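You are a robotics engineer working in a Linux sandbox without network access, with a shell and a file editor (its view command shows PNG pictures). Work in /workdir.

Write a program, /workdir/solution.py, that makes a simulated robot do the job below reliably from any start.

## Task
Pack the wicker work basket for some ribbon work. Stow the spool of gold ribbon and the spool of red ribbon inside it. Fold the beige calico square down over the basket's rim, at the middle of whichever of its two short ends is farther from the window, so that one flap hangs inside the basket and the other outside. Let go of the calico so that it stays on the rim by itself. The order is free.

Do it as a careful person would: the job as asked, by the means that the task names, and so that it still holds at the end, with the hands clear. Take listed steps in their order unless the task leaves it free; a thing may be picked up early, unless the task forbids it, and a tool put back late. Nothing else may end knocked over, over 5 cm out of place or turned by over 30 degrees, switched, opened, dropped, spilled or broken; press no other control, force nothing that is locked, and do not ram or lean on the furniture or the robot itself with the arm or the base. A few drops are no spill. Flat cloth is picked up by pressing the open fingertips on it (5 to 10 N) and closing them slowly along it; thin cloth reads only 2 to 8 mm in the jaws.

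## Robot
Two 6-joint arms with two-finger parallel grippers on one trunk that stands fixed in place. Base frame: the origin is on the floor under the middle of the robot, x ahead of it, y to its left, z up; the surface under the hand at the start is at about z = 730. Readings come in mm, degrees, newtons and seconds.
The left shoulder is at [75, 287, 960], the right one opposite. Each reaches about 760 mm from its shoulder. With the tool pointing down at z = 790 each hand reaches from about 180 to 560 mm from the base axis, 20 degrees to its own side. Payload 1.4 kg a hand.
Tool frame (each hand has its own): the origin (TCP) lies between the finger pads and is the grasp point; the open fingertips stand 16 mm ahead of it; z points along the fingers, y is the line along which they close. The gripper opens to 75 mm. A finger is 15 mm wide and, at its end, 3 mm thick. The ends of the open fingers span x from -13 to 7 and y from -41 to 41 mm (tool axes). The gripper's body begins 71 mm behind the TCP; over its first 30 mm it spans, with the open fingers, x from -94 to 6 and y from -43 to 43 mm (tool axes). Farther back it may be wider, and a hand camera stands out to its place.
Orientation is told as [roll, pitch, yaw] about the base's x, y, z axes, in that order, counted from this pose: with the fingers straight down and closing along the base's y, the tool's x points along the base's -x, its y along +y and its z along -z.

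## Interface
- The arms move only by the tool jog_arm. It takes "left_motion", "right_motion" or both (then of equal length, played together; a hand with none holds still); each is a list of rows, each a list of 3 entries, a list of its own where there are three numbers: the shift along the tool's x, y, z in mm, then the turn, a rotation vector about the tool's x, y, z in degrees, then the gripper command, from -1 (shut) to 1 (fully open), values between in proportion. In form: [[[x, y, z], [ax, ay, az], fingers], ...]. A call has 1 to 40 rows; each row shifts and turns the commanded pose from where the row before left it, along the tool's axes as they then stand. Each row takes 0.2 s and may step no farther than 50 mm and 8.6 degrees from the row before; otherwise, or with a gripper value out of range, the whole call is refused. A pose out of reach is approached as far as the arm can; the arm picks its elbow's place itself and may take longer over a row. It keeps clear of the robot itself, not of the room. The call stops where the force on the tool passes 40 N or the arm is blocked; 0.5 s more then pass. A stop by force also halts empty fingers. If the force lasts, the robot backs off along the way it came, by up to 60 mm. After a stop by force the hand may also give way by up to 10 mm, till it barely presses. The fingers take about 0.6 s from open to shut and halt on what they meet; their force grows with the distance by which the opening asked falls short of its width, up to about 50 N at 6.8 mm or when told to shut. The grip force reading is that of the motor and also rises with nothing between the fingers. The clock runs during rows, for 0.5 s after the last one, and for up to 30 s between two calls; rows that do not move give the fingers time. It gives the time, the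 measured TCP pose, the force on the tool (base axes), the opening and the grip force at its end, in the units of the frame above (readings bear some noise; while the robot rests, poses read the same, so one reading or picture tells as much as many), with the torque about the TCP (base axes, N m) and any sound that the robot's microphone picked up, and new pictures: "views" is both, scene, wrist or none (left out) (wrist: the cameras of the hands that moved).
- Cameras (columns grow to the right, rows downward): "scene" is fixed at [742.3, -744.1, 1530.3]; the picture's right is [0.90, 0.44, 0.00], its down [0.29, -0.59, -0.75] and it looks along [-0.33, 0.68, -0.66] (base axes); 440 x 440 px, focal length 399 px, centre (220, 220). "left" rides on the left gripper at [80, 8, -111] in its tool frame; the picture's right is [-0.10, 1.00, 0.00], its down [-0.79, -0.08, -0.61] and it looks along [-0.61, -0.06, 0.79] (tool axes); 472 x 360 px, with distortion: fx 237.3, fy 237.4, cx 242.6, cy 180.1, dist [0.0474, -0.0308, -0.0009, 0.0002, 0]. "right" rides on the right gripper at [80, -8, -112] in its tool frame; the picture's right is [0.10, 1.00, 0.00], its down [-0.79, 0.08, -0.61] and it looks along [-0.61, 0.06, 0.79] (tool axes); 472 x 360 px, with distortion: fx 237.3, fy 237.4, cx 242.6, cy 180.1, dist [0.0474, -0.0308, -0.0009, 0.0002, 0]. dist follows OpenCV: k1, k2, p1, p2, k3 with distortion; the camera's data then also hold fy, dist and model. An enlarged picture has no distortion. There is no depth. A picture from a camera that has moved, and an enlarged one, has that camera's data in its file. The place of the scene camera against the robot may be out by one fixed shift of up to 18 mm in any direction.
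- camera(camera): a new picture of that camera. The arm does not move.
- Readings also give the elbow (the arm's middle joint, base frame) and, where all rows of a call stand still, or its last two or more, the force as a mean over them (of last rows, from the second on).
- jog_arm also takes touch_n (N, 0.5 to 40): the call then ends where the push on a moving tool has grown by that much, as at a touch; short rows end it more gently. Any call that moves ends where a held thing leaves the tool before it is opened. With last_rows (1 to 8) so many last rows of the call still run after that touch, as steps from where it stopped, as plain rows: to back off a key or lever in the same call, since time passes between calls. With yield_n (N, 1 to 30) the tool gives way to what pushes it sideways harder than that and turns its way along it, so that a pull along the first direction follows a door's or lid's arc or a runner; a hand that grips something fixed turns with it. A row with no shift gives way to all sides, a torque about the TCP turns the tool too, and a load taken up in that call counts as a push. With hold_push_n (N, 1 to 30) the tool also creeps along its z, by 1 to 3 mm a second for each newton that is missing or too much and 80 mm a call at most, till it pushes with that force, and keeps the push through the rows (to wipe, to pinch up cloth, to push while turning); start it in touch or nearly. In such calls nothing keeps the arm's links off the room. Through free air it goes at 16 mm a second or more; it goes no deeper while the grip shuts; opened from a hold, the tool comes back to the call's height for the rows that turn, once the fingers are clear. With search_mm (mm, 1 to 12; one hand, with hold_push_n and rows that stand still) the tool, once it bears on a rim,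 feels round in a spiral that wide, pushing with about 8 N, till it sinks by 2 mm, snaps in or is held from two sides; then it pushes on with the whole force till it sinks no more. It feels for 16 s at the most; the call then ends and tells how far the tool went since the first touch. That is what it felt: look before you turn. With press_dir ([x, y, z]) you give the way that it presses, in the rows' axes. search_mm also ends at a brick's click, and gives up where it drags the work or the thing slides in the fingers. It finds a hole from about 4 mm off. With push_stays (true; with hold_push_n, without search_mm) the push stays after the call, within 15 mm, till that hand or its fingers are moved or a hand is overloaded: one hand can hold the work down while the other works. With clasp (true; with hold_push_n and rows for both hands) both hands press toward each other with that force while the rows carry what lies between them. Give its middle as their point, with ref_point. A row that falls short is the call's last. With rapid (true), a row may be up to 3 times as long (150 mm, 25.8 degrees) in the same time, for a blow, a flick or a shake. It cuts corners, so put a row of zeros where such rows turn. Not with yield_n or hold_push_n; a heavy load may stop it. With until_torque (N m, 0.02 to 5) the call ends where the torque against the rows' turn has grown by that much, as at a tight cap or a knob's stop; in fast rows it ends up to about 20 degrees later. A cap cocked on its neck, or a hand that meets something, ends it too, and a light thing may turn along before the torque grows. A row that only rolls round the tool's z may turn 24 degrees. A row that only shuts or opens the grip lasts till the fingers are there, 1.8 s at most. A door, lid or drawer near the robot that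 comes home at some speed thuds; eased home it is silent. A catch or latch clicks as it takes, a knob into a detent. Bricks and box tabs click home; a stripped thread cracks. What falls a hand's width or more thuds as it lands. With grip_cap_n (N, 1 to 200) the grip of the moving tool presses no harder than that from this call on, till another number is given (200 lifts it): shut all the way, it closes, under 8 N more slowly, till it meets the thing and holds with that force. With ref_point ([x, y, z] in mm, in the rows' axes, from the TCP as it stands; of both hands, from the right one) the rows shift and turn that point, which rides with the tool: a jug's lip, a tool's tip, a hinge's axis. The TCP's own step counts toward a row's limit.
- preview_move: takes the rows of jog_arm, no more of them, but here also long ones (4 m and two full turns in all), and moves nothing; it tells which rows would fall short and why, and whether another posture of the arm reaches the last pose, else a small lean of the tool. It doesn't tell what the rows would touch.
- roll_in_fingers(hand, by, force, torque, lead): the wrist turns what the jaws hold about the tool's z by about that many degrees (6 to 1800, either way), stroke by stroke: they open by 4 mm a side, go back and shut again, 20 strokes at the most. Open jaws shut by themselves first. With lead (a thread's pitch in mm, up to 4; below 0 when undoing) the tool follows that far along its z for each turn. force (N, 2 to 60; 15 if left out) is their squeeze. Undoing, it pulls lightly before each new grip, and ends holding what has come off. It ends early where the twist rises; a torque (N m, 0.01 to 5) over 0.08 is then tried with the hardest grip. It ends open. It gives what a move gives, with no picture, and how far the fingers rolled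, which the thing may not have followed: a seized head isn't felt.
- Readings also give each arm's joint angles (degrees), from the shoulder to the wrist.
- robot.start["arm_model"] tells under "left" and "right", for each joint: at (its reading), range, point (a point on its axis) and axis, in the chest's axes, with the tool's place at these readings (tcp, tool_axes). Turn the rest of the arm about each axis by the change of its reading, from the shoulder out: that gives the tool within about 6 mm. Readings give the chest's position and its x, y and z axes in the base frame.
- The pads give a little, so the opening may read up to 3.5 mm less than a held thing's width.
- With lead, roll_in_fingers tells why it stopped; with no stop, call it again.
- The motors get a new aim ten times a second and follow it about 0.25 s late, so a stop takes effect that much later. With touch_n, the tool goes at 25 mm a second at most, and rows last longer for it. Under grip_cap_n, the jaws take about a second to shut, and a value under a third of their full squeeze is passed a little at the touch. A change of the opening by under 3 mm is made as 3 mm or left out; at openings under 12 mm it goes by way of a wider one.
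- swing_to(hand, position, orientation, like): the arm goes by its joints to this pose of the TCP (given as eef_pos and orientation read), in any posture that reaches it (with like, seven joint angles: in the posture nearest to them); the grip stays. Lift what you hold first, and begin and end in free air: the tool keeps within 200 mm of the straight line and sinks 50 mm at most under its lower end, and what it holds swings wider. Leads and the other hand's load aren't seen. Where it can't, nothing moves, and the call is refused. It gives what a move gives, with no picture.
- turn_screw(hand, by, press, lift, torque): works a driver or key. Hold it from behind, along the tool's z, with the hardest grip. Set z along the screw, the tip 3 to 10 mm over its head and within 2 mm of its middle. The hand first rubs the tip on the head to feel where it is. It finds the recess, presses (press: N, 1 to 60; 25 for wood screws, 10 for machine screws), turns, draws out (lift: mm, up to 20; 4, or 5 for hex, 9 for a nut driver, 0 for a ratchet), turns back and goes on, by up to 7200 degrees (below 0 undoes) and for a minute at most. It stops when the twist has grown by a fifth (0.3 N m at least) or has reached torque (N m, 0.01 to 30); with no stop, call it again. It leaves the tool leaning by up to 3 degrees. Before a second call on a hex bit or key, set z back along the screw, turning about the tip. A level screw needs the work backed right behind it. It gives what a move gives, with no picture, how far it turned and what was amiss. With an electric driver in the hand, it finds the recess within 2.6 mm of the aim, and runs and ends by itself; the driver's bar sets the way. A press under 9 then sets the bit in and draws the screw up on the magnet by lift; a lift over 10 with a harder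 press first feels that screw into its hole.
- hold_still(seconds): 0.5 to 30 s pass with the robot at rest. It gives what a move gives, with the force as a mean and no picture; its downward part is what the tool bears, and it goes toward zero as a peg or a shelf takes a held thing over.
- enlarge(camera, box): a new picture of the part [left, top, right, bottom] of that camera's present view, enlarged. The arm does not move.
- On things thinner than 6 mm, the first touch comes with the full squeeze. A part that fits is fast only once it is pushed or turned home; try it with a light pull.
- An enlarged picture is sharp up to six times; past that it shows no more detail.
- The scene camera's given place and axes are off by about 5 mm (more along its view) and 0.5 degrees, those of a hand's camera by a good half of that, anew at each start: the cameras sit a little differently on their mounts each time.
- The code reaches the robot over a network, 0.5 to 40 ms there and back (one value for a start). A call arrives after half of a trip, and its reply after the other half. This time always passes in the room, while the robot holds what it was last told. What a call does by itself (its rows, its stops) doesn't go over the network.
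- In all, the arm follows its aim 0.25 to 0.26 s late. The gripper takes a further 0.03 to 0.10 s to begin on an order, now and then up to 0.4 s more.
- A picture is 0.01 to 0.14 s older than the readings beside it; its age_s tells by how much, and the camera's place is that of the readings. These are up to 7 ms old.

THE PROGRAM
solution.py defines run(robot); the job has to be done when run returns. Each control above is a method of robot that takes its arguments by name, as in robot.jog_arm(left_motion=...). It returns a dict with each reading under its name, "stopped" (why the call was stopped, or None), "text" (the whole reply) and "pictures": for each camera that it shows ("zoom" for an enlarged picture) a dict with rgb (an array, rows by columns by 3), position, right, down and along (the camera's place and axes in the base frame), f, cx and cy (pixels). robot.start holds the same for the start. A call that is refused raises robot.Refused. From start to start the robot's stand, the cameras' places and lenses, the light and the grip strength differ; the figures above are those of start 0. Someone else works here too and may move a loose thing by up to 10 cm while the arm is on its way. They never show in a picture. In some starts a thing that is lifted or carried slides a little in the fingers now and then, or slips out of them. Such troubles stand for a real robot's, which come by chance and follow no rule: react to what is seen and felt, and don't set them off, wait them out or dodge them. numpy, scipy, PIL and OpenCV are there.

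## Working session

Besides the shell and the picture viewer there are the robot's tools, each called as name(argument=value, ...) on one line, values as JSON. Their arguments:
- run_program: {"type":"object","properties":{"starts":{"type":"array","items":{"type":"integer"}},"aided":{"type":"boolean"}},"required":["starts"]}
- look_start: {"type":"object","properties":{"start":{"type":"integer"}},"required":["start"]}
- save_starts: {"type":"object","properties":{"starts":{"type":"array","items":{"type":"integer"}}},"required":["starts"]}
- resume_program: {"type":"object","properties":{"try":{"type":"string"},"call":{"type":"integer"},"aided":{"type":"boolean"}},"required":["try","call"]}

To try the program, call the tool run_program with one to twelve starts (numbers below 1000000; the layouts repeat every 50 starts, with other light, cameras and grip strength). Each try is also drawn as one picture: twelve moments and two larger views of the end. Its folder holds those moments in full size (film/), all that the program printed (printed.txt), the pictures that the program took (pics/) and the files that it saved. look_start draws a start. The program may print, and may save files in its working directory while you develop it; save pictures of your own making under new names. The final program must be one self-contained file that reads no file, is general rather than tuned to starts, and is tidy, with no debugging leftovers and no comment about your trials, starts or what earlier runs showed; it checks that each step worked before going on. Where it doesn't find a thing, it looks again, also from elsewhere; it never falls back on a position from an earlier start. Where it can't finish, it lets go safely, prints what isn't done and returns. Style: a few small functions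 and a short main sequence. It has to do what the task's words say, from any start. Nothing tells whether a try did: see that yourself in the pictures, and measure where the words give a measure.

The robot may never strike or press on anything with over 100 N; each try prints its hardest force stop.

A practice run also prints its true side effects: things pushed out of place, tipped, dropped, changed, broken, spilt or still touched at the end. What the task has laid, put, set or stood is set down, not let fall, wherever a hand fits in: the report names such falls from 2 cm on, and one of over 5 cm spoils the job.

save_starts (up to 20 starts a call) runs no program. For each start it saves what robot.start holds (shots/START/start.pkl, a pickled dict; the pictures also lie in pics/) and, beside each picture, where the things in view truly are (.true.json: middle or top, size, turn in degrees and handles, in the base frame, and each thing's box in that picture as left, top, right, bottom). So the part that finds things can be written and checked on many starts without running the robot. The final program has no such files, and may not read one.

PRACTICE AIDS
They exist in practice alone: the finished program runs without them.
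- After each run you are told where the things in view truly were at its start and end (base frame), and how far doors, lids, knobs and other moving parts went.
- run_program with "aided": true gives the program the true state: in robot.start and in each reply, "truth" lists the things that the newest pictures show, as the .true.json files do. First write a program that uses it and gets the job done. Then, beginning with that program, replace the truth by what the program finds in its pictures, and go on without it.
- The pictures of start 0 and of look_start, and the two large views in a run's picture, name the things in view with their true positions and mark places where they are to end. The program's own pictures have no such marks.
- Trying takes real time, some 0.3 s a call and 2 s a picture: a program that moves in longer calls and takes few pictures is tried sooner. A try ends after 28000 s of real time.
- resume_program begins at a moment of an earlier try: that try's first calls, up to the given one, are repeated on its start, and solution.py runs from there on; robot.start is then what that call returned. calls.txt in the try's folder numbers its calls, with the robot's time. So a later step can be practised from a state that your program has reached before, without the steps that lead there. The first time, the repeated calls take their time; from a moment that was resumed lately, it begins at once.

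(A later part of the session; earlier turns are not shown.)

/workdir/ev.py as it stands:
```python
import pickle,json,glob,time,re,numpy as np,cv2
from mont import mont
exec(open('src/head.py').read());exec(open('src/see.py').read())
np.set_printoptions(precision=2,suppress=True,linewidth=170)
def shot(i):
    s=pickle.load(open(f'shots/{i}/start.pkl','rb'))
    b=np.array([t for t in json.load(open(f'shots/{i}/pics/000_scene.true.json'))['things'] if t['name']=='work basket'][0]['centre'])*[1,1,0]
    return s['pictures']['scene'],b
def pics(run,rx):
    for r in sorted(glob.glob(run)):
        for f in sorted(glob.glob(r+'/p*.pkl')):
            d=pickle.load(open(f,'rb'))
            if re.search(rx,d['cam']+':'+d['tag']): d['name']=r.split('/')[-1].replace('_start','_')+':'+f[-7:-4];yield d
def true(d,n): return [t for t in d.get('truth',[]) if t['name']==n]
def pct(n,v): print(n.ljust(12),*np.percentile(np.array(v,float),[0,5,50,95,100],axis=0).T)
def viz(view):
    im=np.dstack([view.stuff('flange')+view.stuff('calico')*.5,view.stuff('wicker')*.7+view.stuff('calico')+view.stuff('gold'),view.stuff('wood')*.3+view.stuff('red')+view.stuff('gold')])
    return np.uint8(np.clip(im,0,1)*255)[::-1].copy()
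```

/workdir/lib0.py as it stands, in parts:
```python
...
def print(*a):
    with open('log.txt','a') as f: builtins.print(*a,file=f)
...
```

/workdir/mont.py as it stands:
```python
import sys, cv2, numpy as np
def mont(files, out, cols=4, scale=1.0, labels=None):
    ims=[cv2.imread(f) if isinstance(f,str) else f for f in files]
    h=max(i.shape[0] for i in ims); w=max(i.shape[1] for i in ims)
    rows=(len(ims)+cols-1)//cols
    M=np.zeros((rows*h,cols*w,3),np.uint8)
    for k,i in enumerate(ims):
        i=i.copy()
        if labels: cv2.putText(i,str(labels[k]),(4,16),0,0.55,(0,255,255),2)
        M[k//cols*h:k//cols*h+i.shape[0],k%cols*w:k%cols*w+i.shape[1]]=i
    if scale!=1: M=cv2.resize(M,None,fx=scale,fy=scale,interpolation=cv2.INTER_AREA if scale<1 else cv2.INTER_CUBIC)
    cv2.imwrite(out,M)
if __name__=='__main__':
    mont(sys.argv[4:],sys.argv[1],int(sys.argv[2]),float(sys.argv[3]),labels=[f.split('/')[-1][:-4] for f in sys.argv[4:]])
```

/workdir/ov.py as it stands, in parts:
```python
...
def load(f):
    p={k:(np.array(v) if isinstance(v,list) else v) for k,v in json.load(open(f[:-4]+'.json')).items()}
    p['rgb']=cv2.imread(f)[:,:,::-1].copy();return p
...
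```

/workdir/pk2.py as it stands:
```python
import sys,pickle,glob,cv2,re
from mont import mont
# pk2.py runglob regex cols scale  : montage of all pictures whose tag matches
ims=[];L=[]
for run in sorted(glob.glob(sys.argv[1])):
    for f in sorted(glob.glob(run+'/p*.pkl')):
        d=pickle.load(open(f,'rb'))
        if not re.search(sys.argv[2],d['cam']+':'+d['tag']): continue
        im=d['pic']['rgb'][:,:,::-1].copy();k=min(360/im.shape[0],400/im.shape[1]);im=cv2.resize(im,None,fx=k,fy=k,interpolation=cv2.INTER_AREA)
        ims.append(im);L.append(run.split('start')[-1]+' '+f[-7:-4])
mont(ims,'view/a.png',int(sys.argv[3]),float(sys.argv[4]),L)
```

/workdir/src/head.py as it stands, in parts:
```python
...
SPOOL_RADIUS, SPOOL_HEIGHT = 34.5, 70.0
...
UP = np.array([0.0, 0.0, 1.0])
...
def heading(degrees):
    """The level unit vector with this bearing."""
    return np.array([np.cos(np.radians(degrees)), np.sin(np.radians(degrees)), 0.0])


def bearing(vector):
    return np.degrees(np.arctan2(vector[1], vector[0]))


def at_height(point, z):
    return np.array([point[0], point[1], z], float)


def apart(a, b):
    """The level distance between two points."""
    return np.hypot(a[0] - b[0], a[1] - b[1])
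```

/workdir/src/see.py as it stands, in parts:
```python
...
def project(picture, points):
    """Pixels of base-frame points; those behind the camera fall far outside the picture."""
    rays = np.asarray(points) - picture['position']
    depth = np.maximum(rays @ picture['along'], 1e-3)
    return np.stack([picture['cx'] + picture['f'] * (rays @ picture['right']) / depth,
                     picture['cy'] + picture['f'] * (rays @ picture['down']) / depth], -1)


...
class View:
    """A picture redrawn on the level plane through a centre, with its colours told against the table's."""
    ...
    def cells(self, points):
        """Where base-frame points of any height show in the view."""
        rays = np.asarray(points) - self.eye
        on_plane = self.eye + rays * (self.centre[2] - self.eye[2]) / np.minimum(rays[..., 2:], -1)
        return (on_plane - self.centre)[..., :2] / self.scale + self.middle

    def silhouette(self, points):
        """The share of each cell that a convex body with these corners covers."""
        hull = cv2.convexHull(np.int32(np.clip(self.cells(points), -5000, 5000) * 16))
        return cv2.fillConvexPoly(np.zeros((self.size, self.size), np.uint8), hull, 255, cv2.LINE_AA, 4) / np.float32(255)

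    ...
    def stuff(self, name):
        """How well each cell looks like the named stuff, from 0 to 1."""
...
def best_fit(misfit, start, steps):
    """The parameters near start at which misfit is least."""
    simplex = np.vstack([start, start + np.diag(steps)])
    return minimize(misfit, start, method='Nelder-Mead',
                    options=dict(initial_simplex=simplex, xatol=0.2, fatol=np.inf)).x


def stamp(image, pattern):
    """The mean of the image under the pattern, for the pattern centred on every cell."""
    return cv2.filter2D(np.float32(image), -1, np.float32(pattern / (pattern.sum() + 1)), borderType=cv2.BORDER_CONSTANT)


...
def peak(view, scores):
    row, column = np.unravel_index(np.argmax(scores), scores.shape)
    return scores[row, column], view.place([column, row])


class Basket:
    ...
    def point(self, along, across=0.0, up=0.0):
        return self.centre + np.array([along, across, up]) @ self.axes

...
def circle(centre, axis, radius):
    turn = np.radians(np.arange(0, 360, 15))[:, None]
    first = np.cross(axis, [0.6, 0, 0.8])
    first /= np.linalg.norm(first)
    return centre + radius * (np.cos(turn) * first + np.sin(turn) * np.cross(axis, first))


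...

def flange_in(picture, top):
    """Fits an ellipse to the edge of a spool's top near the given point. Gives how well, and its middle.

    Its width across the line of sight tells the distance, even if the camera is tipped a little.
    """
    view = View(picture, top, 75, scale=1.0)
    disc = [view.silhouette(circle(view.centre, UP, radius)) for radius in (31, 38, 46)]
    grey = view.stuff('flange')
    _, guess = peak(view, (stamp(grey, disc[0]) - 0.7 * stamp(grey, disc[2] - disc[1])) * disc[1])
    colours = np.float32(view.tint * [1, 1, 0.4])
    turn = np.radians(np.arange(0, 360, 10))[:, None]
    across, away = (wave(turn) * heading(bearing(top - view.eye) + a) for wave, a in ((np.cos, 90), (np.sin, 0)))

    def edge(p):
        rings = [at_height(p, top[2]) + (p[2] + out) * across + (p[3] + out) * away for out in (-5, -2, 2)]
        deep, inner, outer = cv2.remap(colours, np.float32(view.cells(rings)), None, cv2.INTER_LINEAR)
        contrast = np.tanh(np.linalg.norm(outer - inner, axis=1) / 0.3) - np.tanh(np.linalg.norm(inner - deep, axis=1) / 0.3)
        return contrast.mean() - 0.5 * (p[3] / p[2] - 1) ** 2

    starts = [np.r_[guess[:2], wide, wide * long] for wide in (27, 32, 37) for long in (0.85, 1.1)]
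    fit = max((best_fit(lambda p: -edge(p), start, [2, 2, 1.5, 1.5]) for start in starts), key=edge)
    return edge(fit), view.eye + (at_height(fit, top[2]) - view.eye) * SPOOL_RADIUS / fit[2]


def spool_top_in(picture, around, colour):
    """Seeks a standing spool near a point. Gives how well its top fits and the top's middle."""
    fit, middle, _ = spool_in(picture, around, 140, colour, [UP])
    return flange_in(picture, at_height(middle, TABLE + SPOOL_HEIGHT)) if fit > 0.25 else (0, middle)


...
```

View /workdir/view/a.png

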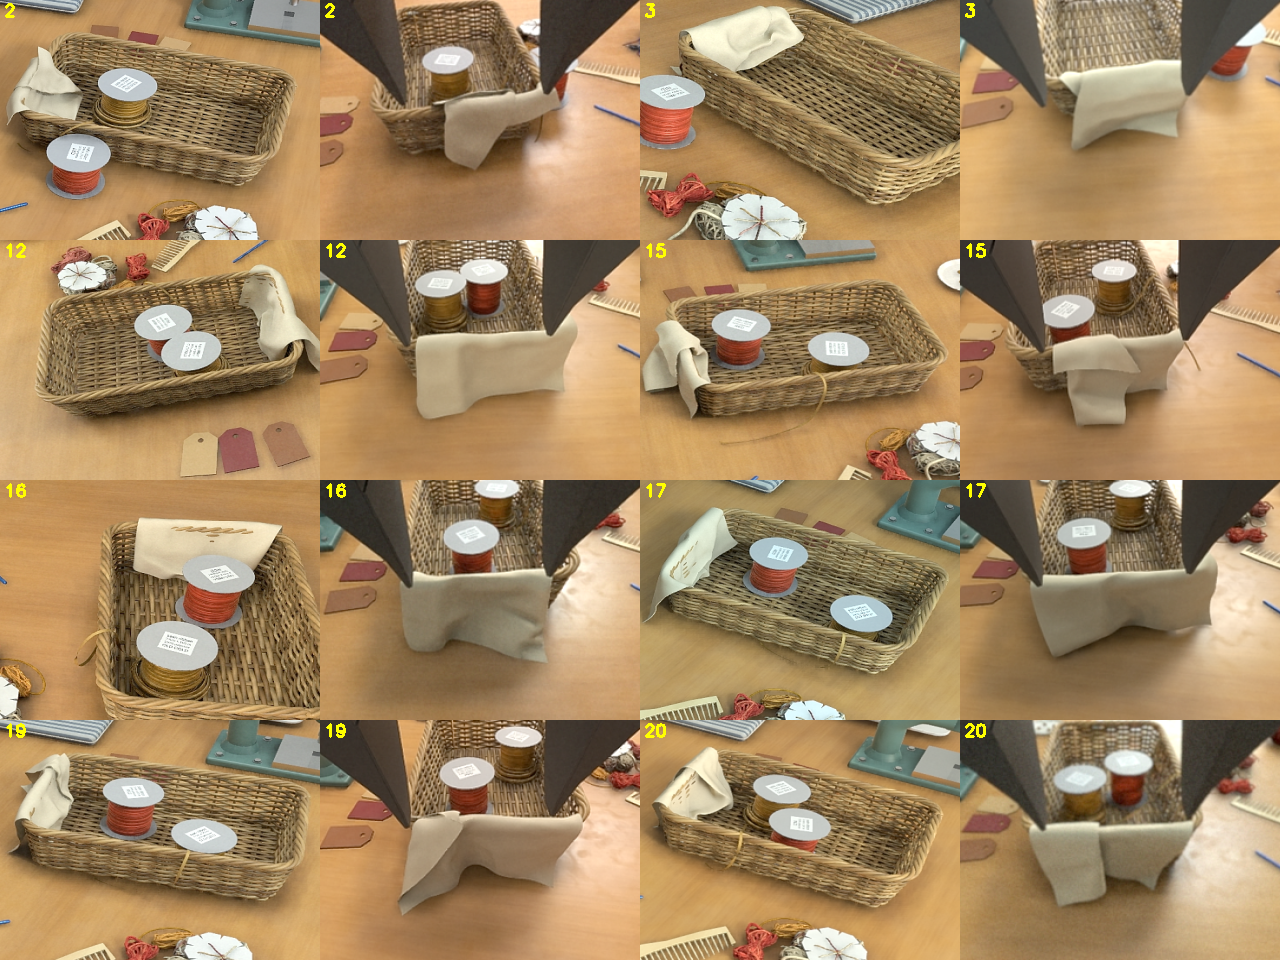

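```bash
cd /workdir && grep -n -A40 '^9[5-9] \|^10[0-9] ' runs/019_start2/log.txt | sed -n '1,75p' | cut -d- -f2- | cut -c1-190; echo; grep -B14 -m1 'TROUBLE' runs/019_start3/log.txt | cut -c1-200; python3 pk2.py 'runs/019_start3' 'left:.*sight_spool' 4 0.8
```

```text
544.9, 998.8] [1.3, -0.7, -20.2] F [-1.0, 3.8, -3.0] w 74.5 0.0 q [-56, 9, 0, 90, 80, 88, -36]  
141:96    pic 36 scene scene<search<find_spool<stow_spool<attempt
      = spool_in ['red'] [0.832, [584.0, -86.0, 765.0], [0.0, 0.0, 1.0]]
143:97    pic 37 scene scene<search<find_spool<stow_spool<attempt
      = spool_in ['red'] [0.847, [584.0, -86.0, 765.0], [0.0, 0.0, 1.0]]
145:98    pic 38 scene scene<search<find_basket<stow_spool<attempt
      = basket_in [] [0.752, [513.2, 79.3, 820.0], (513, 79, 'yaw', -3.4)]
147:99    pic 39 scene scene<search<find_basket<stow_spool<attempt
      = basket_in [] [0.783, [514.0, 78.3, 820.0], (513, 78, 'yaw', -2.5)]
149:100    pic 40 scene scene<search<find_basket<bring_basket<stow_spool
      = basket_in [] [0.749, [512.9, 79.8, 820.0], (512, 79, 'yaw', -2.9)]
151:101    pic 41 scene scene<search<find_basket<bring_basket<stow_spool
      = basket_in [] [0.784, [513.9, 78.4, 820.0], (513, 78, 'yaw', -2.4)]
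      = place_for_packing ['red'] (513, 78, 'yaw', -2.4)
115.2, 909.7] [0.1, -31.2, 22.8] F [1.0, 0.8, 0.1] w 74.5 0.0 q [22, 30, 0, 84, 33, 89, 0]  
93.4, 869.1] [0.2, -32.2, 22.6] F [-7.9, -3.0, -0.6] w 74.5 0.1 q [22, 44, 0, 71, 32, 89, 0]  
156:104    pic 42 right picture<sight_spool<pick_spool<g<stow_spool
      = spool_in ['red'] [0.649, [578.0, -94.0, 765.0], [0.0, 0.0, 1.0]]
      = flange_in [] [0.864, [584.4, -92.3, 793.1]]
98.7, 865.5] [-0.2, -32.8, 22.1] F [6.2, 2.5, 1.5] w 74.5 0.1 q [21, 44, 0, 72, 30, 90, 0]  
160:106    pic 43 right picture<sight_spool<pick_spool<g<stow_spool
      = spool_in ['red'] [0.657, [578.4, -94.3, 765.0], [0.0, 0.0, 1.0]]
      = flange_in [] [0.867, [584.3, -93.3, 793.0]]
      = plan_place ['red'] [('right', 57, 32, 0, True), [527.7, 49.8, 774.0]]
103.9, 808.4] [0.1, -36.8, 21.3] F [-1.2, 0.6, 6.9] w 74.5 0.2 q [21, 44, 0, 87, 11, 89, 0]  
102.9, 807.1] [0.9, -37.2, 20.6] F [-1.7, -0.4, 9.7] w 74.5 0.1 q [21, 45, 0, 87, 10, 89, 0]  
102.0, 805.7] [1.1, -37.1, 20.6] F [-1.1, -2.1, 15.3] w 74.5 0.1 q [21, 45, 0, 87, 10, 89, 0]  
110 move<arrive<pick_spool<g r t 148.2 n 4 [557.6, -102.6, 804.4] [1.1, -36.7, 20.5] F [-1.4, -1.6, 18.7] w 74.5 0.0 q [21, 45, 0, 88, 10, 89, 0]  
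111 move<arrive<pick_spool<g r t 150.2 n 5 [595.6, -84.7, 808.2] [2.7, -38.1, 19.8] F [1.8, 0.7, -0.3] w 74.5 0.1 q [21, 52, 0, 73, 15, 88, 1] stopped in row 5 (right hand): the arm was bloc
TROUBLE stopped in row 5 (right hand): the arm was blocked (hand on something outside); the commanded pose is now the measured one
112 move<park<withdraw<attempt r t 152.1 n 7 [589.9, -87.5, 910.5] [2.1, -34.3, 20.1] F [2.3, 1.0, -2.2] w 74.5 0.2 q [21, 49, 0, 54, 42, 88, 1]  
113 move<travel<park<withdraw r t 156.1 n 17 [192.1, -546.4, 1002.7] [0.9, -1.7, -20.1] F [-3.7, 5.7, -4.5] w 74.5 0.1 q [-57, 8, 0, 90, 80, 88, -37]  
114    pic 44 scene scene<search<find_spool<stow_spool<attempt
      = spool_in ['red'] [0.876, [588.3, -51.3, 765.0], [0.0, 0.0, 1.0]]
115    pic 45 scene scene<search<find_spool<stow_spool<attempt
      = spool_in ['red'] [0.86, [588.3, -51.3, 765.0], [0.0, 0.0, 1.0]]
116    pic 46 scene scene<search<find_basket<stow_spool<attempt
      = basket_in [] [0.734, [515.6, 83.7, 820.0], (515, 83, 'yaw', -2.3)]
117    pic 47 scene scene<search<find_basket<stow_spool<attempt
      = basket_in [] [0.763, [516.6, 83.3, 820.0], (516, 83, 'yaw', -1.0)]
118    pic 48 scene scene<search<find_basket<bring_basket<stow_spool
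      = basket_in [] [0.735, [515.4, 84.0, 820.0], (515, 83, 'yaw', -2.3)]
119    pic 49 scene scene<search<find_basket<bring_basket<stow_spool
      = basket_in [] [0.763, [516.8, 83.1, 820.0], (516, 83, 'yaw', -1.2)]
      = place_for_packing ['red'] (449, 90, 'yaw', 0.3)
120 move<travel<slide_basket<bring_basket l t 162.7 n 15 [380.7, 88.7, 940.3] [0.1, -0.2, -90.5] F [-7.0, 6.3, -2.3] w 64.1 0.1 q [38, 31, 0, 73, 74, 89, -52]  
121 move<arrive<slide_basket<bring_basket l t 164.4 n 6 [382.5, 84.6, 866.5] [0.5, -0.6, -91.2] F [-0.7, 1.9, 2.9] w 64.1 0.1 q [38, 34, 0, 86, 59, 89, -52]  
122    pic 50 scene scene<bare_share<_bs2<check_basket<slide_basket
      = bare 0.0
123 move<arrive<slide_basket<bring_basket l t 166.1 n 6 [381.2, 86.3, 808.3] [0.1, 0.1, -91.3] F [-0.4, 0.1, 2.7] w 64.1 0.0 q [38, 39, 0, 91, 48, 90, -52]  
124 fingers<slide_basket<bring_basket<stow_spool l t 169.8 n 3 [381.9, 88.4, 806.2] [0.4, 1.0, -90.9] F [-3.1, 1.3, 0.8] w 12.3 16.5 q [38, 39, 0, 91, 48, 91, -52]  
125 move<arrive<slide_basket<bring_basket l t 172.3 n 10 [325.4, 87.8, 809.2] [2.1, -0.2, -90.5] F [4.4, -2.4, 1.4] w 11.2 16.9 q [44, 29, 0, 107, 41, 91, -46]  
126 move<arrive<slide_basket<bring_basket l t 173.3 n 2 [317.6, 87.9, 807.9] [1.4, -0.4, -90.3] F [5.0, -1.8, -0.2] w 11.5 17.9 q [45, 29, 0, 108, 40, 90, -45]  
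127 move<arrive<slide_basket<bring_basket l t 174.0 n 1 [314.3, 88.2, 807.7] [0.5, -0.3, -90.0] F [2.8, -1.4, -0.3] w 11.8 19.4 q [45, 29, 0, 108, 41, 90, -44]  
128 move<slide_basket<bring_basket<stow_spool l t 174.7 n 1 [316.0, 89.3, 808.5] [-0.6, 0.2, -89.9] F [-4.7, 2.0, 0.8] w 12.3 21.2 q [44, 30, 0, 107, 43, 89, -45]  
129 fingers<slide_basket<bring_basket<stow_spool l t 176.0 n 2 [308.5, 91.9, 807.2] [-3.4, 0.0, -89.4] F [-1.0, 1.0, -0.2] w 64.1 0.1 q [44, 30, 0, 106, 45, 87, -45]  
130 move<slide_basket<bring_basket<stow_spool l t 177.5 n 5 [309.3, 95.3, 868.8] [-4.8, 1.3, -89.0] F [-1.1, 0.3, -2.0] w 64.1 0.1 q [43, 25, 0, 98, 59, 87, -45]  
131 move<park<slide_basket<bring_basket l t 178.9 n 4 [310.4, 95.7, 929.7] [-4.8, 1.4, -89.0] F [-0.5, 0.4, -1.8] w 64.1 0.1 q [43, 22, 0, 89, 72, 87, -45]  
132 move<travel<park<slide_basket l t 182.4 n 15 [192.6, 546.0, 999.1] [-0.5, -0.3, 20.0] F [1.0, 0.9, 0.6] w 75.0 0.1 q [-56, 9, 0, 90, 80, 89, -36]  
133    pic 51 scene scene<search<find_basket<bring_basket<stow_spool
      = basket_in [] [0.746, [454.2, 81.7, 820.0], (454, 81, 'yaw', -2.5)]
134    pic 52 scene scene<search<find_basket<bring_basket<stow_spool
      = basket_in [] [0.774, [454.4, 80.1, 820.0], (454, 80, 'yaw', -2.0)]
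      = place_for_packing ['red'] (449, 90, 'yaw', 0.3)
TROUBLE no hand gets at the red spool
135    pic 53 scene scene<search<find_spool<stow_spool<attempt
      = spool_in ['red'] [0.827, [582.3, -59.3, 765.0], [0.0, 0.0, 1.0]]

49    pic 23 scene scene<search<find_basket<stow_spool<attempt
      = basket_in [] [0.702, [607.8, 172.1, 820.0], (607, 172, 'yaw', -0.8)]
50    pic 24 scene scene<search<find_basket<stow_spool<attempt
      = basket_in [] [0.743, [608.8, 171.3, 820.0], (608, 171, 'yaw', -0.6)]
51    pic 25 scene scene<search<find_basket<bring_basket<stow_spool
      = basket_in [] [0.705, [607.9, 172.1, 820.0], (607, 172, 'yaw', -0.6)]
52    pic 26 scene scene<search<find_basket<bring_basket<stow_spool
      = basket_in [] [0.745, [609.2, 171.2, 820.0], (609, 171, 'yaw', -0.6)]
      = place_for_packing ['gold'] (609, 171, 'yaw', -0.6)
53 move<travel<sight_spool<pick_spool l t 78.3 n 18 [443.0, -30.1, 911.8] [0.4, -32.3, -41.1] F [-5.6, 6.5, -1.3] w 74.9 0.0 q [40, 33, 0, 79, 34, 90, 0]  
54 move<sight_spool<pick_spool<g l t 79.9 n 5 [481.9, -64.7, 869.2] [0.3, -32.5, -41.2] F [-5.6, 5.1, -1.4] w 74.9 0.1 q [40, 48, 0, 64, 34, 90, 0]  
55    pic 27 left picture<sight_spool<pick_spool<g<stow_spool
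      = spool_in ['gold'] [0.673, [536.0, -152.0, 765.0], [0.0, 0.0, 1.0]]
      = flange_in [] [0.366, [515.2, -127.1, 808.7]]
TROUBLE no spool stands where it was seen
```

View /workdir/view/a.png

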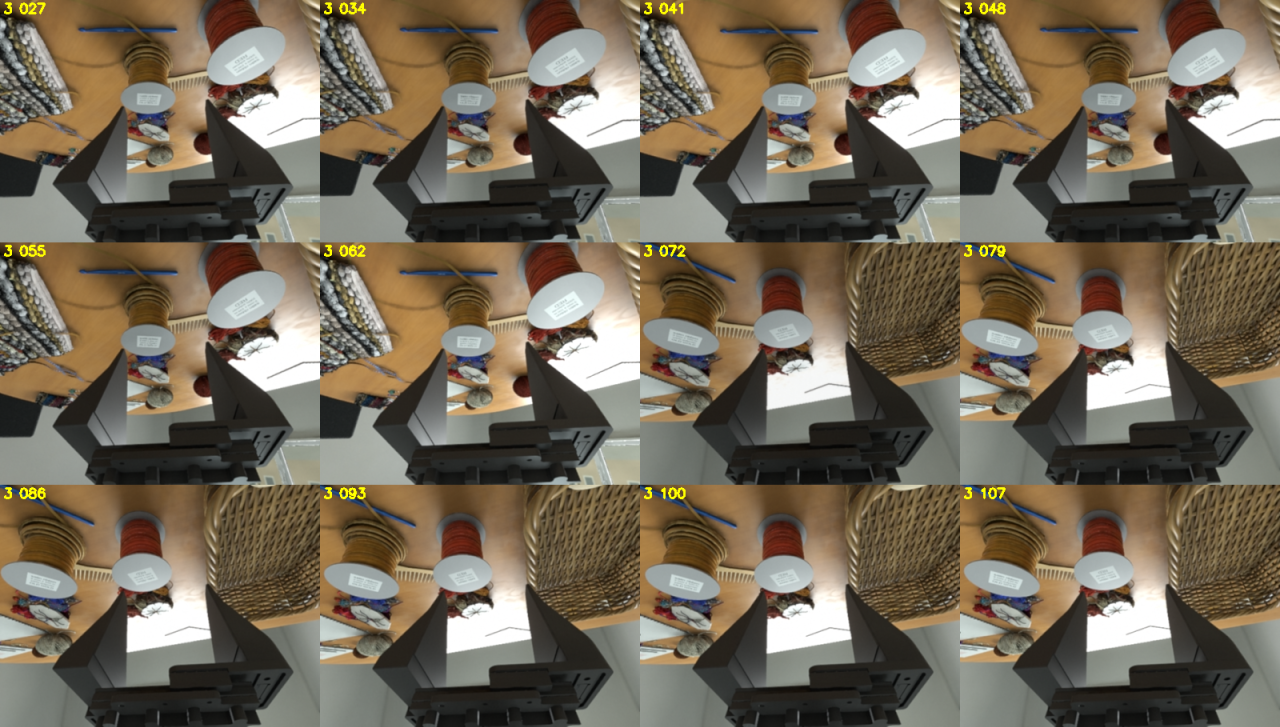

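```bash
cd /workdir && cat > ev12.py <<'E'
from ev import *
ims=[];L=[]
for d in list(pics('runs/019_start3','left:.*sight_spool'))[::6]+list(pics('runs/019_start3','right:.*sight_spool'))[:1]+list(pics('runs/019_start15','left:.*sight_spool'))[::3]:
    p=d['pic'];im=p['rgb'][:,:,::-1].copy()
    for t in true(d,'ribbon spool'):
        c=np.array(t['centre']);
        for z in (800,730):
            for q in project(p,circle(at_height(c,z),UP,34.5)): cv2.circle(im,(int(q[0]),int(q[1])),2,(0,255,0) if z==800 else (0,0,255),-1)
    print(d['name'],p['position'],p['along'],p['f'],im.shape)
    ims.append(cv2.resize(im,(472,360)));L.append(d['name'])
mont(ims,'view/a.png',3,0.9,L)
E
python3 ev12.py; grep -E 'flange_in|spool_in' runs/019_start3/log.txt | sed -n '1,9p;26,36p'
```

```text
019_3:027 [390.3  25.3 920.3] [ 0.67 -0.66 -0.34] 234.2 (357, 472, 3)
019_3:072 [392.   55.2 922.3] [ 0.92 -0.2  -0.34] 234.2 (357, 472, 3)
019_3:004 [ 366.2 -154.8  920.9] [ 0.81  0.48 -0.35] 234.2 (357, 472, 3)
019_15:028 [380.6  25.6 921.5] [ 0.66 -0.66 -0.35] 234.2 (357, 472, 3)
      = spool_in ['gold'] [0.658, [494.0, -84.0, 765.0], [0.0, 0.0, 1.0]]
      = spool_in ['gold'] [0.772, [498.0, -80.0, 765.0], [0.0, 0.0, 1.0]]
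      = flange_in [] [0.907, [498.2, -81.1, 801.3]]
      = spool_in ['gold'] [0.67, [506.0, -82.0, 765.0], [0.0, 0.0, 1.0]]
      = flange_in [] [0.825, [507.2, -80.6, 798.2]]
      = spool_in ['gold'] [0.638, [505.2, -84.6, 765.0], [0.0, 0.0, 1.0]]
      = flange_in [] [0.838, [508.1, -82.2, 798.1]]
      = flange_in [] [0.91, [499.3, -81.7, 802.3]]
      = spool_in ['red'] [0.836, [542.0, 28.0, 765.0], [0.0, 0.0, 1.0]]
      = flange_in [] [0.382, [514.2, -125.6, 811.5]]
      = spool_in ['gold'] [0.74, [508.0, -84.0, 765.0], [0.0, 0.0, 1.0]]
      = spool_in ['gold'] [0.77, [508.0, -82.0, 765.0], [0.0, 0.0, 1.0]]
      = spool_in ['gold'] [0.674, [538.0, -152.0, 765.0], [0.0, 0.0, 1.0]]
      = flange_in [] [0.365, [516.2, -127.8, 808.4]]
      = spool_in ['gold'] [0.742, [508.0, -84.0, 765.0], [0.0, 0.0, 1.0]]
      = spool_in ['gold'] [0.774, [508.0, -82.0, 765.0], [0.0, 0.0, 1.0]]
      = spool_in ['gold'] [0.678, [538.0, -152.0, 765.0], [0.0, 0.0, 1.0]]
      = flange_in [] [0.36, [516.2, -127.0, 808.7]]
      = spool_in ['red'] [0.821, [542.0, 26.0, 765.0], [0.0, 0.0, 1.0]]
      = spool_in ['red'] [0.849, [542.0, 26.0, 765.0], [0.0, 0.0, 1.0]]
```

View /workdir/view/a.png

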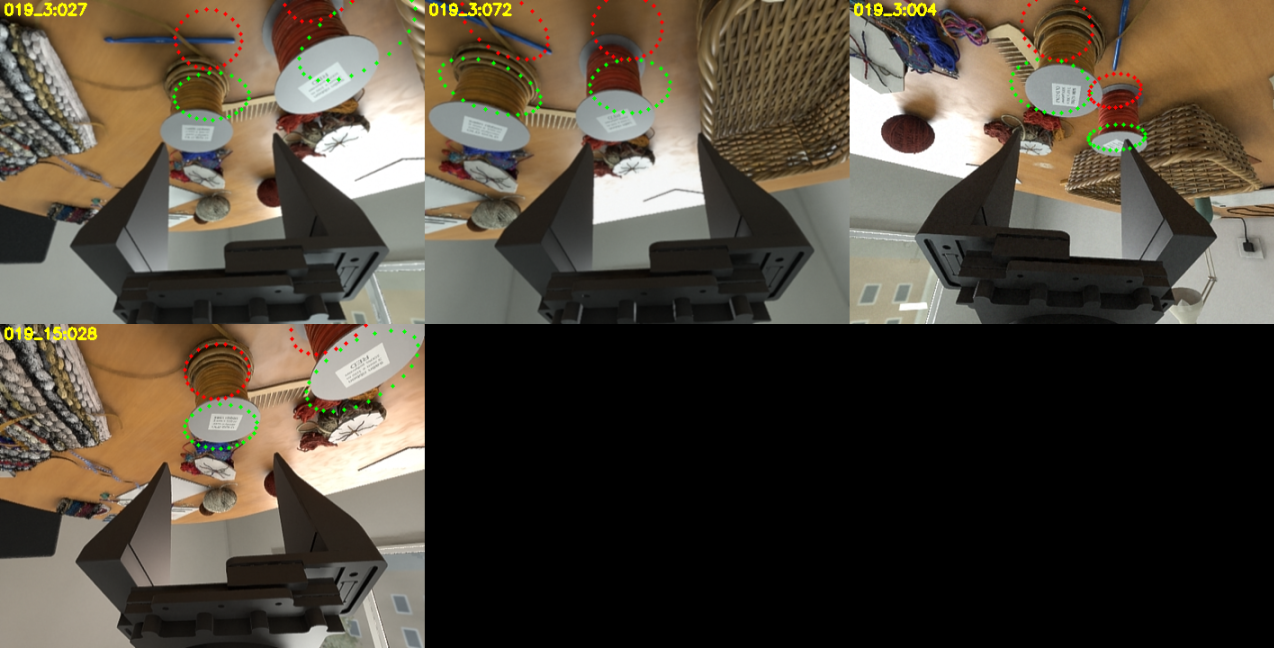

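```bash
cd /workdir && sed -n '/^102 /,/^112 /p' runs/019_start2/log.txt | cut -c1-170 | grep -v pic; cat > ev13.py <<'E'
from ev import *
import sys
ims=[];L=[]
for d in list(pics(sys.argv[1],sys.argv[2]))[eval(sys.argv[3])]:
    p=d['pic'];im=p['rgb'][:,:,::-1].copy()
    for t in true(d,'ribbon spool'):
        c=np.array(t['centre']);
        for q in project(p,circle(c+35*UP,UP,34.5)): cv2.circle(im,(int(q[0]),int(q[1])),1,(0,255,0),-1)
    print(d['name'],[t['centre'] for t in true(d,'ribbon spool')],[t['centre'] for t in true(d,'work basket')])
    k=min(472/im.shape[1],360/im.shape[0]);ims.append(cv2.resize(im,None,fx=k,fy=k));L.append(d['name'])
mont(ims,'view/a.png',3,0.9,L)
E
python3 ev13.py runs/019_start2 '.' 'slice(40,46)'
```

```text
      = spool_in ['red'] [0.649, [578.0, -94.0, 765.0], [0.0, 0.0, 1.0]]
      = flange_in [] [0.864, [584.4, -92.3, 793.1]]
      = spool_in ['red'] [0.657, [578.4, -94.3, 765.0], [0.0, 0.0, 1.0]]
      = flange_in [] [0.867, [584.3, -93.3, 793.0]]
      = plan_place ['red'] [('right', 57, 32, 0, True), [527.7, 49.8, 774.0]]
TROUBLE stopped in row 5 (right hand): the arm was blocked (hand on something outside); the commanded pose is now the measured one
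112 move<park<withdraw<attempt r t 152.1 n 7 [589.9, -87.5, 910.5] [2.1, -34.3, 20.1] F [2.3, 1.0, -2.2] w 74.5 0.2 q [21, 49, 0, 54, 42, 88, 1]  
019_2:041 [[476.0, 98.0, 774.0], [590.0, -85.0, 765.0]] [[521.0, 76.0, 775.0]]
019_2:042 [[476.0, 98.0, 774.0], [590.0, -85.0, 765.0]] [[521.0, 76.0, 775.0]]
019_2:043 [[476.0, 98.0, 774.0], [590.0, -85.0, 765.0]] [[521.0, 76.0, 775.0]]
019_2:044 [[478.0, 101.0, 774.0], [595.0, -52.0, 765.0]] [[524.0, 82.0, 775.0]]
019_2:045 [[478.0, 101.0, 774.0], [595.0, -52.0, 765.0]] [[524.0, 82.0, 775.0]]
019_2:046 [[478.0, 101.0, 774.0], [595.0, -52.0, 765.0]] [[524.0, 82.0, 775.0]]
```

View /workdir/view/a.png

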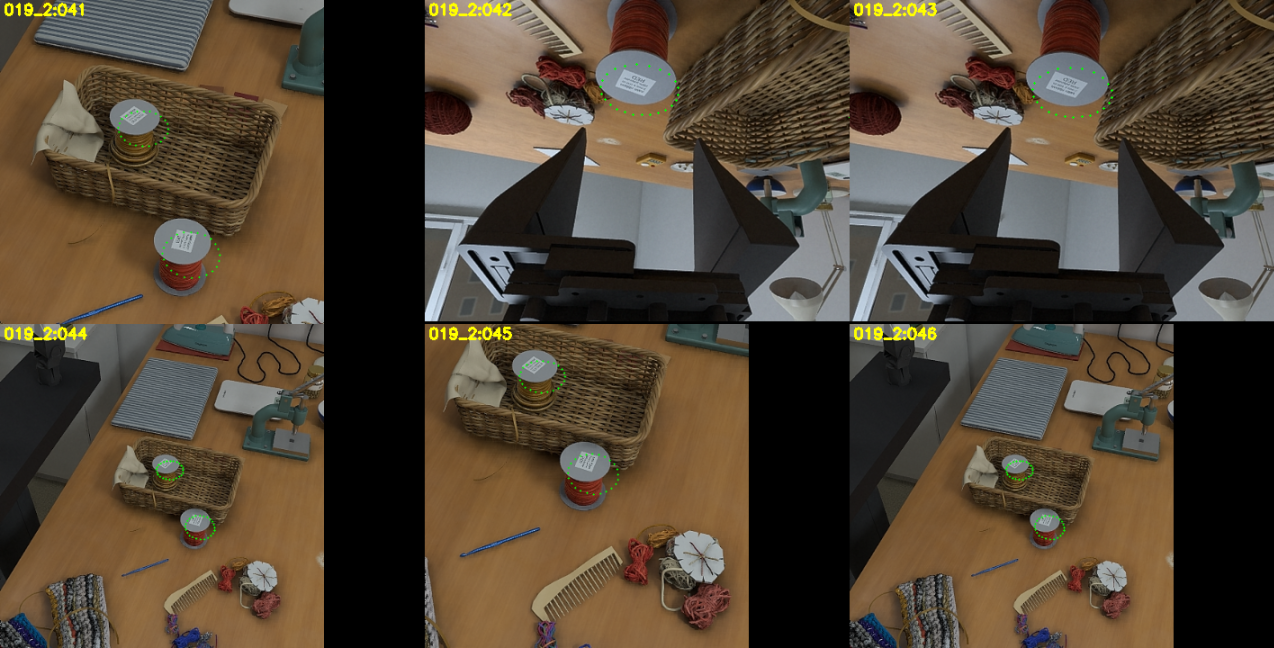

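```bash
cd /workdir && sed -n '/^49 /,/^115 /p' runs/019_start19/log.txt | grep -E 'place_for|arrive<slide|fingers<slide|move<slide|TROUBLE' | sed -E 's/<bring_basket(<stow_spool)?//; s/ q \[.*//' | cut -c1-150 | head -48;  sed -n '/^49 /,/^115 /p' runs/019_start19/log.txt | grep -B1 place_for | grep basket_in
```

```text
      = place_for_packing ['gold'] (462, 153, 'yaw', 0.2)
55 move<arrive<slide_basket l t 81.6 n 6 [502.8, 128.2, 864.7] [1.4, 0.2, -89.5] F [-8.5, 4.8, -0.9] w 64.0 0.1
57 move<arrive<slide_basket l t 83.5 n 6 [516.4, 122.2, 806.5] [2.1, 0.0, -90.2] F [8.8, -4.6, 1.1] w 64.0 0.0
58 fingers<slide_basket l t 88.0 n 3 [521.0, 120.5, 805.2] [3.3, 0.2, -91.1] F [-3.4, 1.4, -0.2] w 12.2 17.1
59 move<arrive<slide_basket l t 93.8 n 26 [325.4, 149.7, 815.9] [3.8, 0.0, -89.8] F [5.5, -2.4, 2.6] w 11.5 19.8
60 move<arrive<slide_basket l t 94.7 n 2 [323.9, 150.1, 814.9] [5.2, -0.4, -89.9] F [5.2, -1.8, 4.3] w 11.0 17.2
61 move<arrive<slide_basket l t 95.6 n 2 [323.6, 150.5, 813.7] [4.8, -0.3, -89.9] F [3.0, -0.9, 5.9] w 11.0 18.1
62 move<arrive<slide_basket l t 96.5 n 2 [323.2, 150.3, 811.7] [4.4, -0.4, -90.2] F [1.2, 0.7, 9.2] w 11.0 17.9
63 move<slide_basket l t 97.2 n 1 [324.7, 152.2, 810.0] [2.4, 0.7, -90.2] F [-0.5, -0.5, 9.8] w 11.5 20.7
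64 fingers<slide_basket l t 98.5 n 2 [299.0, 156.5, 793.1] [-4.5, 0.6, -89.6] F [0.2, -0.4, 1.0] w 64.5 0.9
65 move<slide_basket l t 100.0 n 5 [294.4, 159.9, 856.3] [-7.3, 1.7, -89.2] F [-0.5, -0.1, -1.9] w 64.5 0.1
      = place_for_packing ['gold'] (462, 153, 'yaw', 0.2)
71 move<arrive<slide_basket l t 110.7 n 6 [319.2, 173.3, 862.9] [-0.2, 0.1, -86.1] F [0.7, -0.7, 3.0] w 63.0 0.1
73 move<arrive<slide_basket l t 112.4 n 6 [317.8, 172.5, 807.6] [-0.1, 0.0, -86.3] F [0.7, 0.9, 1.9] w 63.0 0.1
74 fingers<slide_basket l t 116.9 n 3 [321.4, 171.2, 806.1] [1.0, 0.2, -86.8] F [-2.2, 0.8, 0.1] w 13.8 16.0
75 move<arrive<slide_basket l t 118.4 n 5 [318.0, 158.7, 809.8] [1.1, 0.9, -88.2] F [2.1, 1.7, 0.4] w 13.0 18.4
76 move<arrive<slide_basket l t 119.1 n 1 [316.8, 155.9, 809.6] [1.1, 0.7, -88.9] F [-0.2, 2.2, 0.7] w 13.2 19.3
77 move<arrive<slide_basket l t 119.8 n 1 [316.1, 154.9, 808.1] [0.7, 0.6, -89.5] F [-0.6, 2.1, 2.0] w 13.5 20.9
78 move<slide_basket l t 120.6 n 1 [317.3, 161.3, 806.5] [0.4, 0.7, -90.0] F [2.0, -2.5, 0.5] w 13.8 22.6
79 fingers<slide_basket l t 121.9 n 2 [306.7, 158.7, 804.1] [-2.9, -1.1, -91.7] F [-0.4, -1.9, 0.5] w 63.8 0.1
80 move<slide_basket l t 123.4 n 5 [305.5, 163.5, 868.4] [-4.1, -0.4, -91.9] F [-1.0, -1.1, -2.6] w 63.8 0.0
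      = place_for_packing ['gold'] (462, 153, 'yaw', 0.2)
86 move<arrive<slide_basket l t 134.1 n 6 [325.0, 155.2, 864.0] [0.1, -0.5, -81.1] F [0.8, 0.1, 1.4] w 62.8 0.0
88 move<arrive<slide_basket l t 135.8 n 6 [321.7, 157.3, 808.8] [0.0, 0.2, -81.5] F [0.6, 0.7, 2.4] w 62.8 0.1
89 fingers<slide_basket l t 140.5 n 3 [325.7, 157.2, 807.4] [1.3, 0.3, -82.4] F [0.5, -1.5, 0.4] w 13.5 16.2
90 move<arrive<slide_basket l t 142.0 n 5 [319.7, 157.1, 807.6] [1.6, 1.0, -87.3] F [2.8, -0.2, 1.0] w 13.2 18.4
91 move<arrive<slide_basket l t 142.9 n 2 [317.8, 156.0, 807.4] [1.0, 1.1, -89.4] F [2.2, 0.6, -0.7] w 13.5 20.5
92 move<arrive<slide_basket l t 143.7 n 1 [314.5, 153.3, 808.6] [0.3, 0.5, -89.8] F [3.1, -1.7, -0.8] w 13.8 21.3
93 move<slide_basket l t 144.4 n 1 [317.9, 158.6, 810.7] [-0.6, 0.4, -90.1] F [-2.0, 0.0, 1.5] w 14.0 22.2
94 fingers<slide_basket l t 145.7 n 2 [310.4, 153.2, 807.2] [-3.3, -1.7, -91.5] F [-2.4, 1.1, 1.0] w 63.8 0.1
95 move<slide_basket l t 147.2 n 5 [312.1, 156.9, 870.9] [-4.4, -1.1, -91.9] F [-0.3, -1.1, -2.6] w 63.8 0.0
      = place_for_packing ['gold'] (462, 153, 'yaw', 0.2)
101 move<arrive<slide_basket l t 157.8 n 5 [326.3, 154.6, 867.2] [0.4, -0.8, -81.6] F [1.8, 0.7, 1.7] w 65.8 0.1
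102 move<arrive<slide_basket l t 158.6 n 1 [318.2, 156.5, 861.4] [-0.1, 0.3, -82.4] F [2.1, -0.9, 2.2] w 65.8 0.0
104 move<arrive<slide_basket l t 160.3 n 6 [321.9, 154.7, 808.2] [0.2, 0.0, -82.0] F [0.3, 0.8, 1.4] w 65.8 0.0
105 fingers<slide_basket l t 164.8 n 3 [325.0, 156.1, 806.0] [1.3, 0.2, -82.2] F [1.1, -1.8, -0.1] w 13.8 15.5
106 move<arrive<slide_basket l t 166.5 n 6 [320.8, 156.3, 810.9] [1.6, 0.5, -87.8] F [2.9, -0.8, 0.1] w 12.8 18.3
107 move<arrive<slide_basket l t 167.4 n 2 [318.7, 154.5, 810.1] [1.4, 0.5, -89.0] F [1.9, 1.4, 1.0] w 13.0 20.1
108 move<arrive<slide_basket l t 168.2 n 1 [316.3, 153.3, 809.2] [0.7, 0.2, -89.8] F [1.6, -0.6, 0.4] w 13.2 21.9
109 move<slide_basket l t 169.4 n 1 [318.2, 158.3, 807.9] [-0.7, 0.8, -90.3] F [-3.8, 1.7, 1.3] w 14.0 22.9
110 fingers<slide_basket l t 170.7 n 2 [310.9, 153.7, 804.1] [-3.4, -1.0, -91.9] F [-0.9, 0.0, 0.2] w 64.0 0.0
111 move<slide_basket l t 172.3 n 5 [311.2, 156.3, 867.0] [-4.7, -0.2, -91.9] F [-0.3, -0.7, -2.8] w 64.0 0.1
TROUBLE the basket does not come to its place
      = basket_in [] [0.835, [663.2, 124.4, 820.0], (663, 124, 'yaw', 0.3)]
      = basket_in [] [0.876, [466.1, 183.9, 820.0], (466, 183, 'yaw', 4.0)]
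      = basket_in [] [0.879, [467.6, 178.7, 820.0], (467, 178, 'yaw', 8.7)]
      = basket_in [] [0.882, [467.1, 177.3, 820.0], (467, 177, 'yaw', 8.3)]
```

```bash
cd /workdir && python3 - <<'E'
s=open('src/see.py').read()
a=s.index("def flange_in");b=s.index("def spool_top_in")
s=s[:a]+'''def flange_in(picture, top):
    """Fits an ellipse to the edge of a spool's top near the given point. Gives how well, and its middle.

    Its width across the line of sight tells the distance, even if the camera is tipped.
    """
    view = View(picture, top, 115, scale=1.0)
    grey, colours = view.stuff('flange'), np.float32(view.tint * [1, 1, 0.4])
    near_by = view.silhouette(circle(view.centre, UP, 42))
    turn = np.radians(np.arange(0, 360, 10))[:, None]
    across, away = (wave(turn) * heading(bearing(top - view.eye) + a) for wave, a in ((np.cos, 90), (np.sin, 0)))
    ring = lambda p, out: at_height(p, top[2]) + (p[2] + out) * across + (p[3] + out) * away

    def edge(p):
        rings = np.float32(view.cells([ring(p, out * p[2] / SPOOL_RADIUS) for out in (-5, -2, 2)]))
        deep, inner, outer = cv2.remap(colours, rings, None, cv2.INTER_LINEAR)
        contrast = np.tanh(np.linalg.norm(outer - inner, axis=1) / 0.3) - np.tanh(np.linalg.norm(inner - deep, axis=1) / 0.3)
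        return contrast.mean() - 0.5 * (p[3] / p[2] - 1) ** 2

    def fit_from(size):
        radii = SPOOL_RADIUS * np.array([size, size ** 1.6])
        disc = [view.silhouette(ring(np.r_[top[:2], radii], out)) for out in (-3, 3, 11)]
        _, guess = peak(view, (stamp(grey, disc[0]) - 0.7 * stamp(grey, disc[2] - disc[1]) + 1) * near_by)
        return best_fit(lambda p: -edge(p), np.r_[guess[:2], radii], [2, 2, 1.5, 1.5])

    fit = max(map(fit_from, 1.09 ** np.arange(-4, 6)), key=edge)
    return edge(fit), view.eye + (at_height(fit, top[2]) - view.eye) * SPOOL_RADIUS / fit[2]


'''+s[b:]
open('src/see.py','w').write(s)
E
cat > ev14.py <<'E'
from ev import *
import sys
R=[];last=None
for d in pics(sys.argv[1],'(left|right):.*sight_spool'):
    p=d['pic'];sp=[np.array(t['centre']) for t in true(d,'ribbon spool') if t['centre'][2]<770]
    if not sp: continue
    tcp=np.array(d[d['cam']+'_eef_pos']);c=min(sp,key=lambda c:apart(c,tcp+40*heading(bearing(p['along']))))
    key=(d['name'].split(':')[0],d['cam'],tuple(c),tuple(np.int32(tcp/10)))
    if key==last: continue
    last=key
    t=time.time();fit,top=max((spool_top_in(p,c+35*UP,col) for col in('gold','red')),key=lambda r:r[0]-apart(r[1],c)/100);t=time.time()-t
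    eye=p['position'];e=top-c-35*UP;rg=np.linalg.norm(top-eye)-np.linalg.norm(c+35*UP-eye)
    R.append([fit,*e,rg,t])
    if fit<0.65 or abs(rg)>12 or np.linalg.norm(e)>22: print(d['name'],d['cam'],'%.2f'%fit,e,'range %.0f'%rg)
print(len(R));pct('fit ex ey ez range t',R)
E
python3 ev14.py 'runs/01[89]_*'
```

```text
Traceback (most recent call last):
  File "/workdir/ev14.py", line 7, in <module>
    tcp=np.array(d[d['cam']+'_eef_pos']);c=min(sp,key=lambda c:apart(c,tcp+40*heading(bearing(p['along']))))
                 ~^^^^^^^^^^^^^^^^^^^^^
KeyError: 'right_eef_pos'
```

```bash
cd /workdir && sed -i "s/tcp=np.array(d\[d\['cam'\]+'_eef_pos'\]);/tcp=p['position']+127*heading(bearing(p['along']));/" ev14.py && python3 ev14.py 'runs/01[89]_*'
```

```text
018_14:004 right 0.54 [ -0.21   1.87 -15.04] range 8
018_14:005 right 0.54 [  1.09  -0.44 -14.21] range 8
018_14:006 right 0.54 [  1.43  -0.85 -14.16] range 8
018_14:032 right 0.60 [  1.35   0.29 -14.08] range 9
018_14:033 right 0.57 [  0.55  -1.07 -13.86] range 7
018_14:044 right 0.63 [  1.06  -3.53 -13.23] range 6
018_15:004 right 0.77 [  1.2  -11.24 -20.13] range 8
018_15:009 right 0.79 [  1.27 -11.04 -19.95] range 8
018_15:014 right 0.79 [  2.2  -10.3  -20.68] range 9
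018_15:019 right 0.79 [  1.94 -11.47 -20.43] range 8
018_16:052 right 0.63 [7.92 2.39 4.16] range 6
018_2:106 right 0.57 [ -7.47   2.21 -10.2 ] range -1
018_2:107 right 0.54 [ -5.43   3.4  -10.84] range 1
018_2:108 right 0.55 [ -5.9    3.22 -10.56] range 0
018_3:037 left 0.63 [  3.05 -21.49  26.89] range 4
018_3:044 left 0.58 [  3.5  -23.34  26.38] range 7
018_3:059 left 0.64 [  0.88 -18.7   23.  ] range -2
018_3:066 left 0.56 [  3.99 -24.5   25.78] range 8
018_3:074 left 0.63 [  0.78 -18.76  23.08] range -2
018_3:081 left 0.51 [  6.55 -21.69  23.  ] range 7
018_3:082 left 0.70 [  0.99 -22.94  20.26] range -0
018_3:089 left 0.54 [  5.15 -20.54  24.01] range 5
018_3:110 left 0.54 [  5.34 -20.55  24.05] range 5
018_3:117 left 0.50 [  8.03 -21.9   24.31] range 8
019_3:027 left 0.73 [  2.36 -25.6   24.59] range 5
019_3:041 left 0.73 [  2.78 -25.34  24.65] range 5
019_3:048 left 0.73 [  2.98 -25.72  24.7 ] range 5
019_3:072 left 0.68 [  8.08 -17.8   22.  ] range -2
140
fit ex ey ez range t [0.5  0.54 0.76 0.84 0.87] [-7.71 -6.34  1.44  8.03  8.86] [-25.72 -21.7   -1.3    8.25  14.19] [-20.68 -17.93  -9.38  24.06  26.89] [-4.6  -2.7   6.18  8.6  10.13] [0.17 0.18 0.21 0.38 0.4 ]
```

```bash
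cd /workdir && cat > first.py <<'E'
import sys,glob,pickle,cv2,re,numpy as np
from mont import mont
# first and last calico_hangs picture of each run
ims=[];L=[]
for run in sorted(glob.glob(sys.argv[1]),key=lambda s:int(s.split('start')[-1])):
    got=[]
    for f in sorted(glob.glob(run+'/p*.pkl')):
        d=pickle.load(open(f,'rb'))
        if 'calico_hangs' in d['tag'] and d['cam']!='scene': got.append(d)
    for d in (got[:1]+got[-1:])[:int(sys.argv[4]) if len(sys.argv)>4 else 2]:
        im=d['pic']['rgb'][:,:,::-1];h,w=im.shape[:2]
        im=im[int(h*.08):int(h*.68),int(w*.22):int(w*.8)][::-1,::-1]
        im=np.uint8(255*np.clip(im/np.percentile(im,99.5),0,1)**.8)
        ims.append(cv2.resize(im,(320,240),interpolation=cv2.INTER_AREA));L.append(run.split('start')[-1])
mont(ims,'view/a.png',int(sys.argv[2]),float(sys.argv[3]),L)
E
python3 first.py 'runs/019_*' 6 0.7
```

```text
(no output)
```

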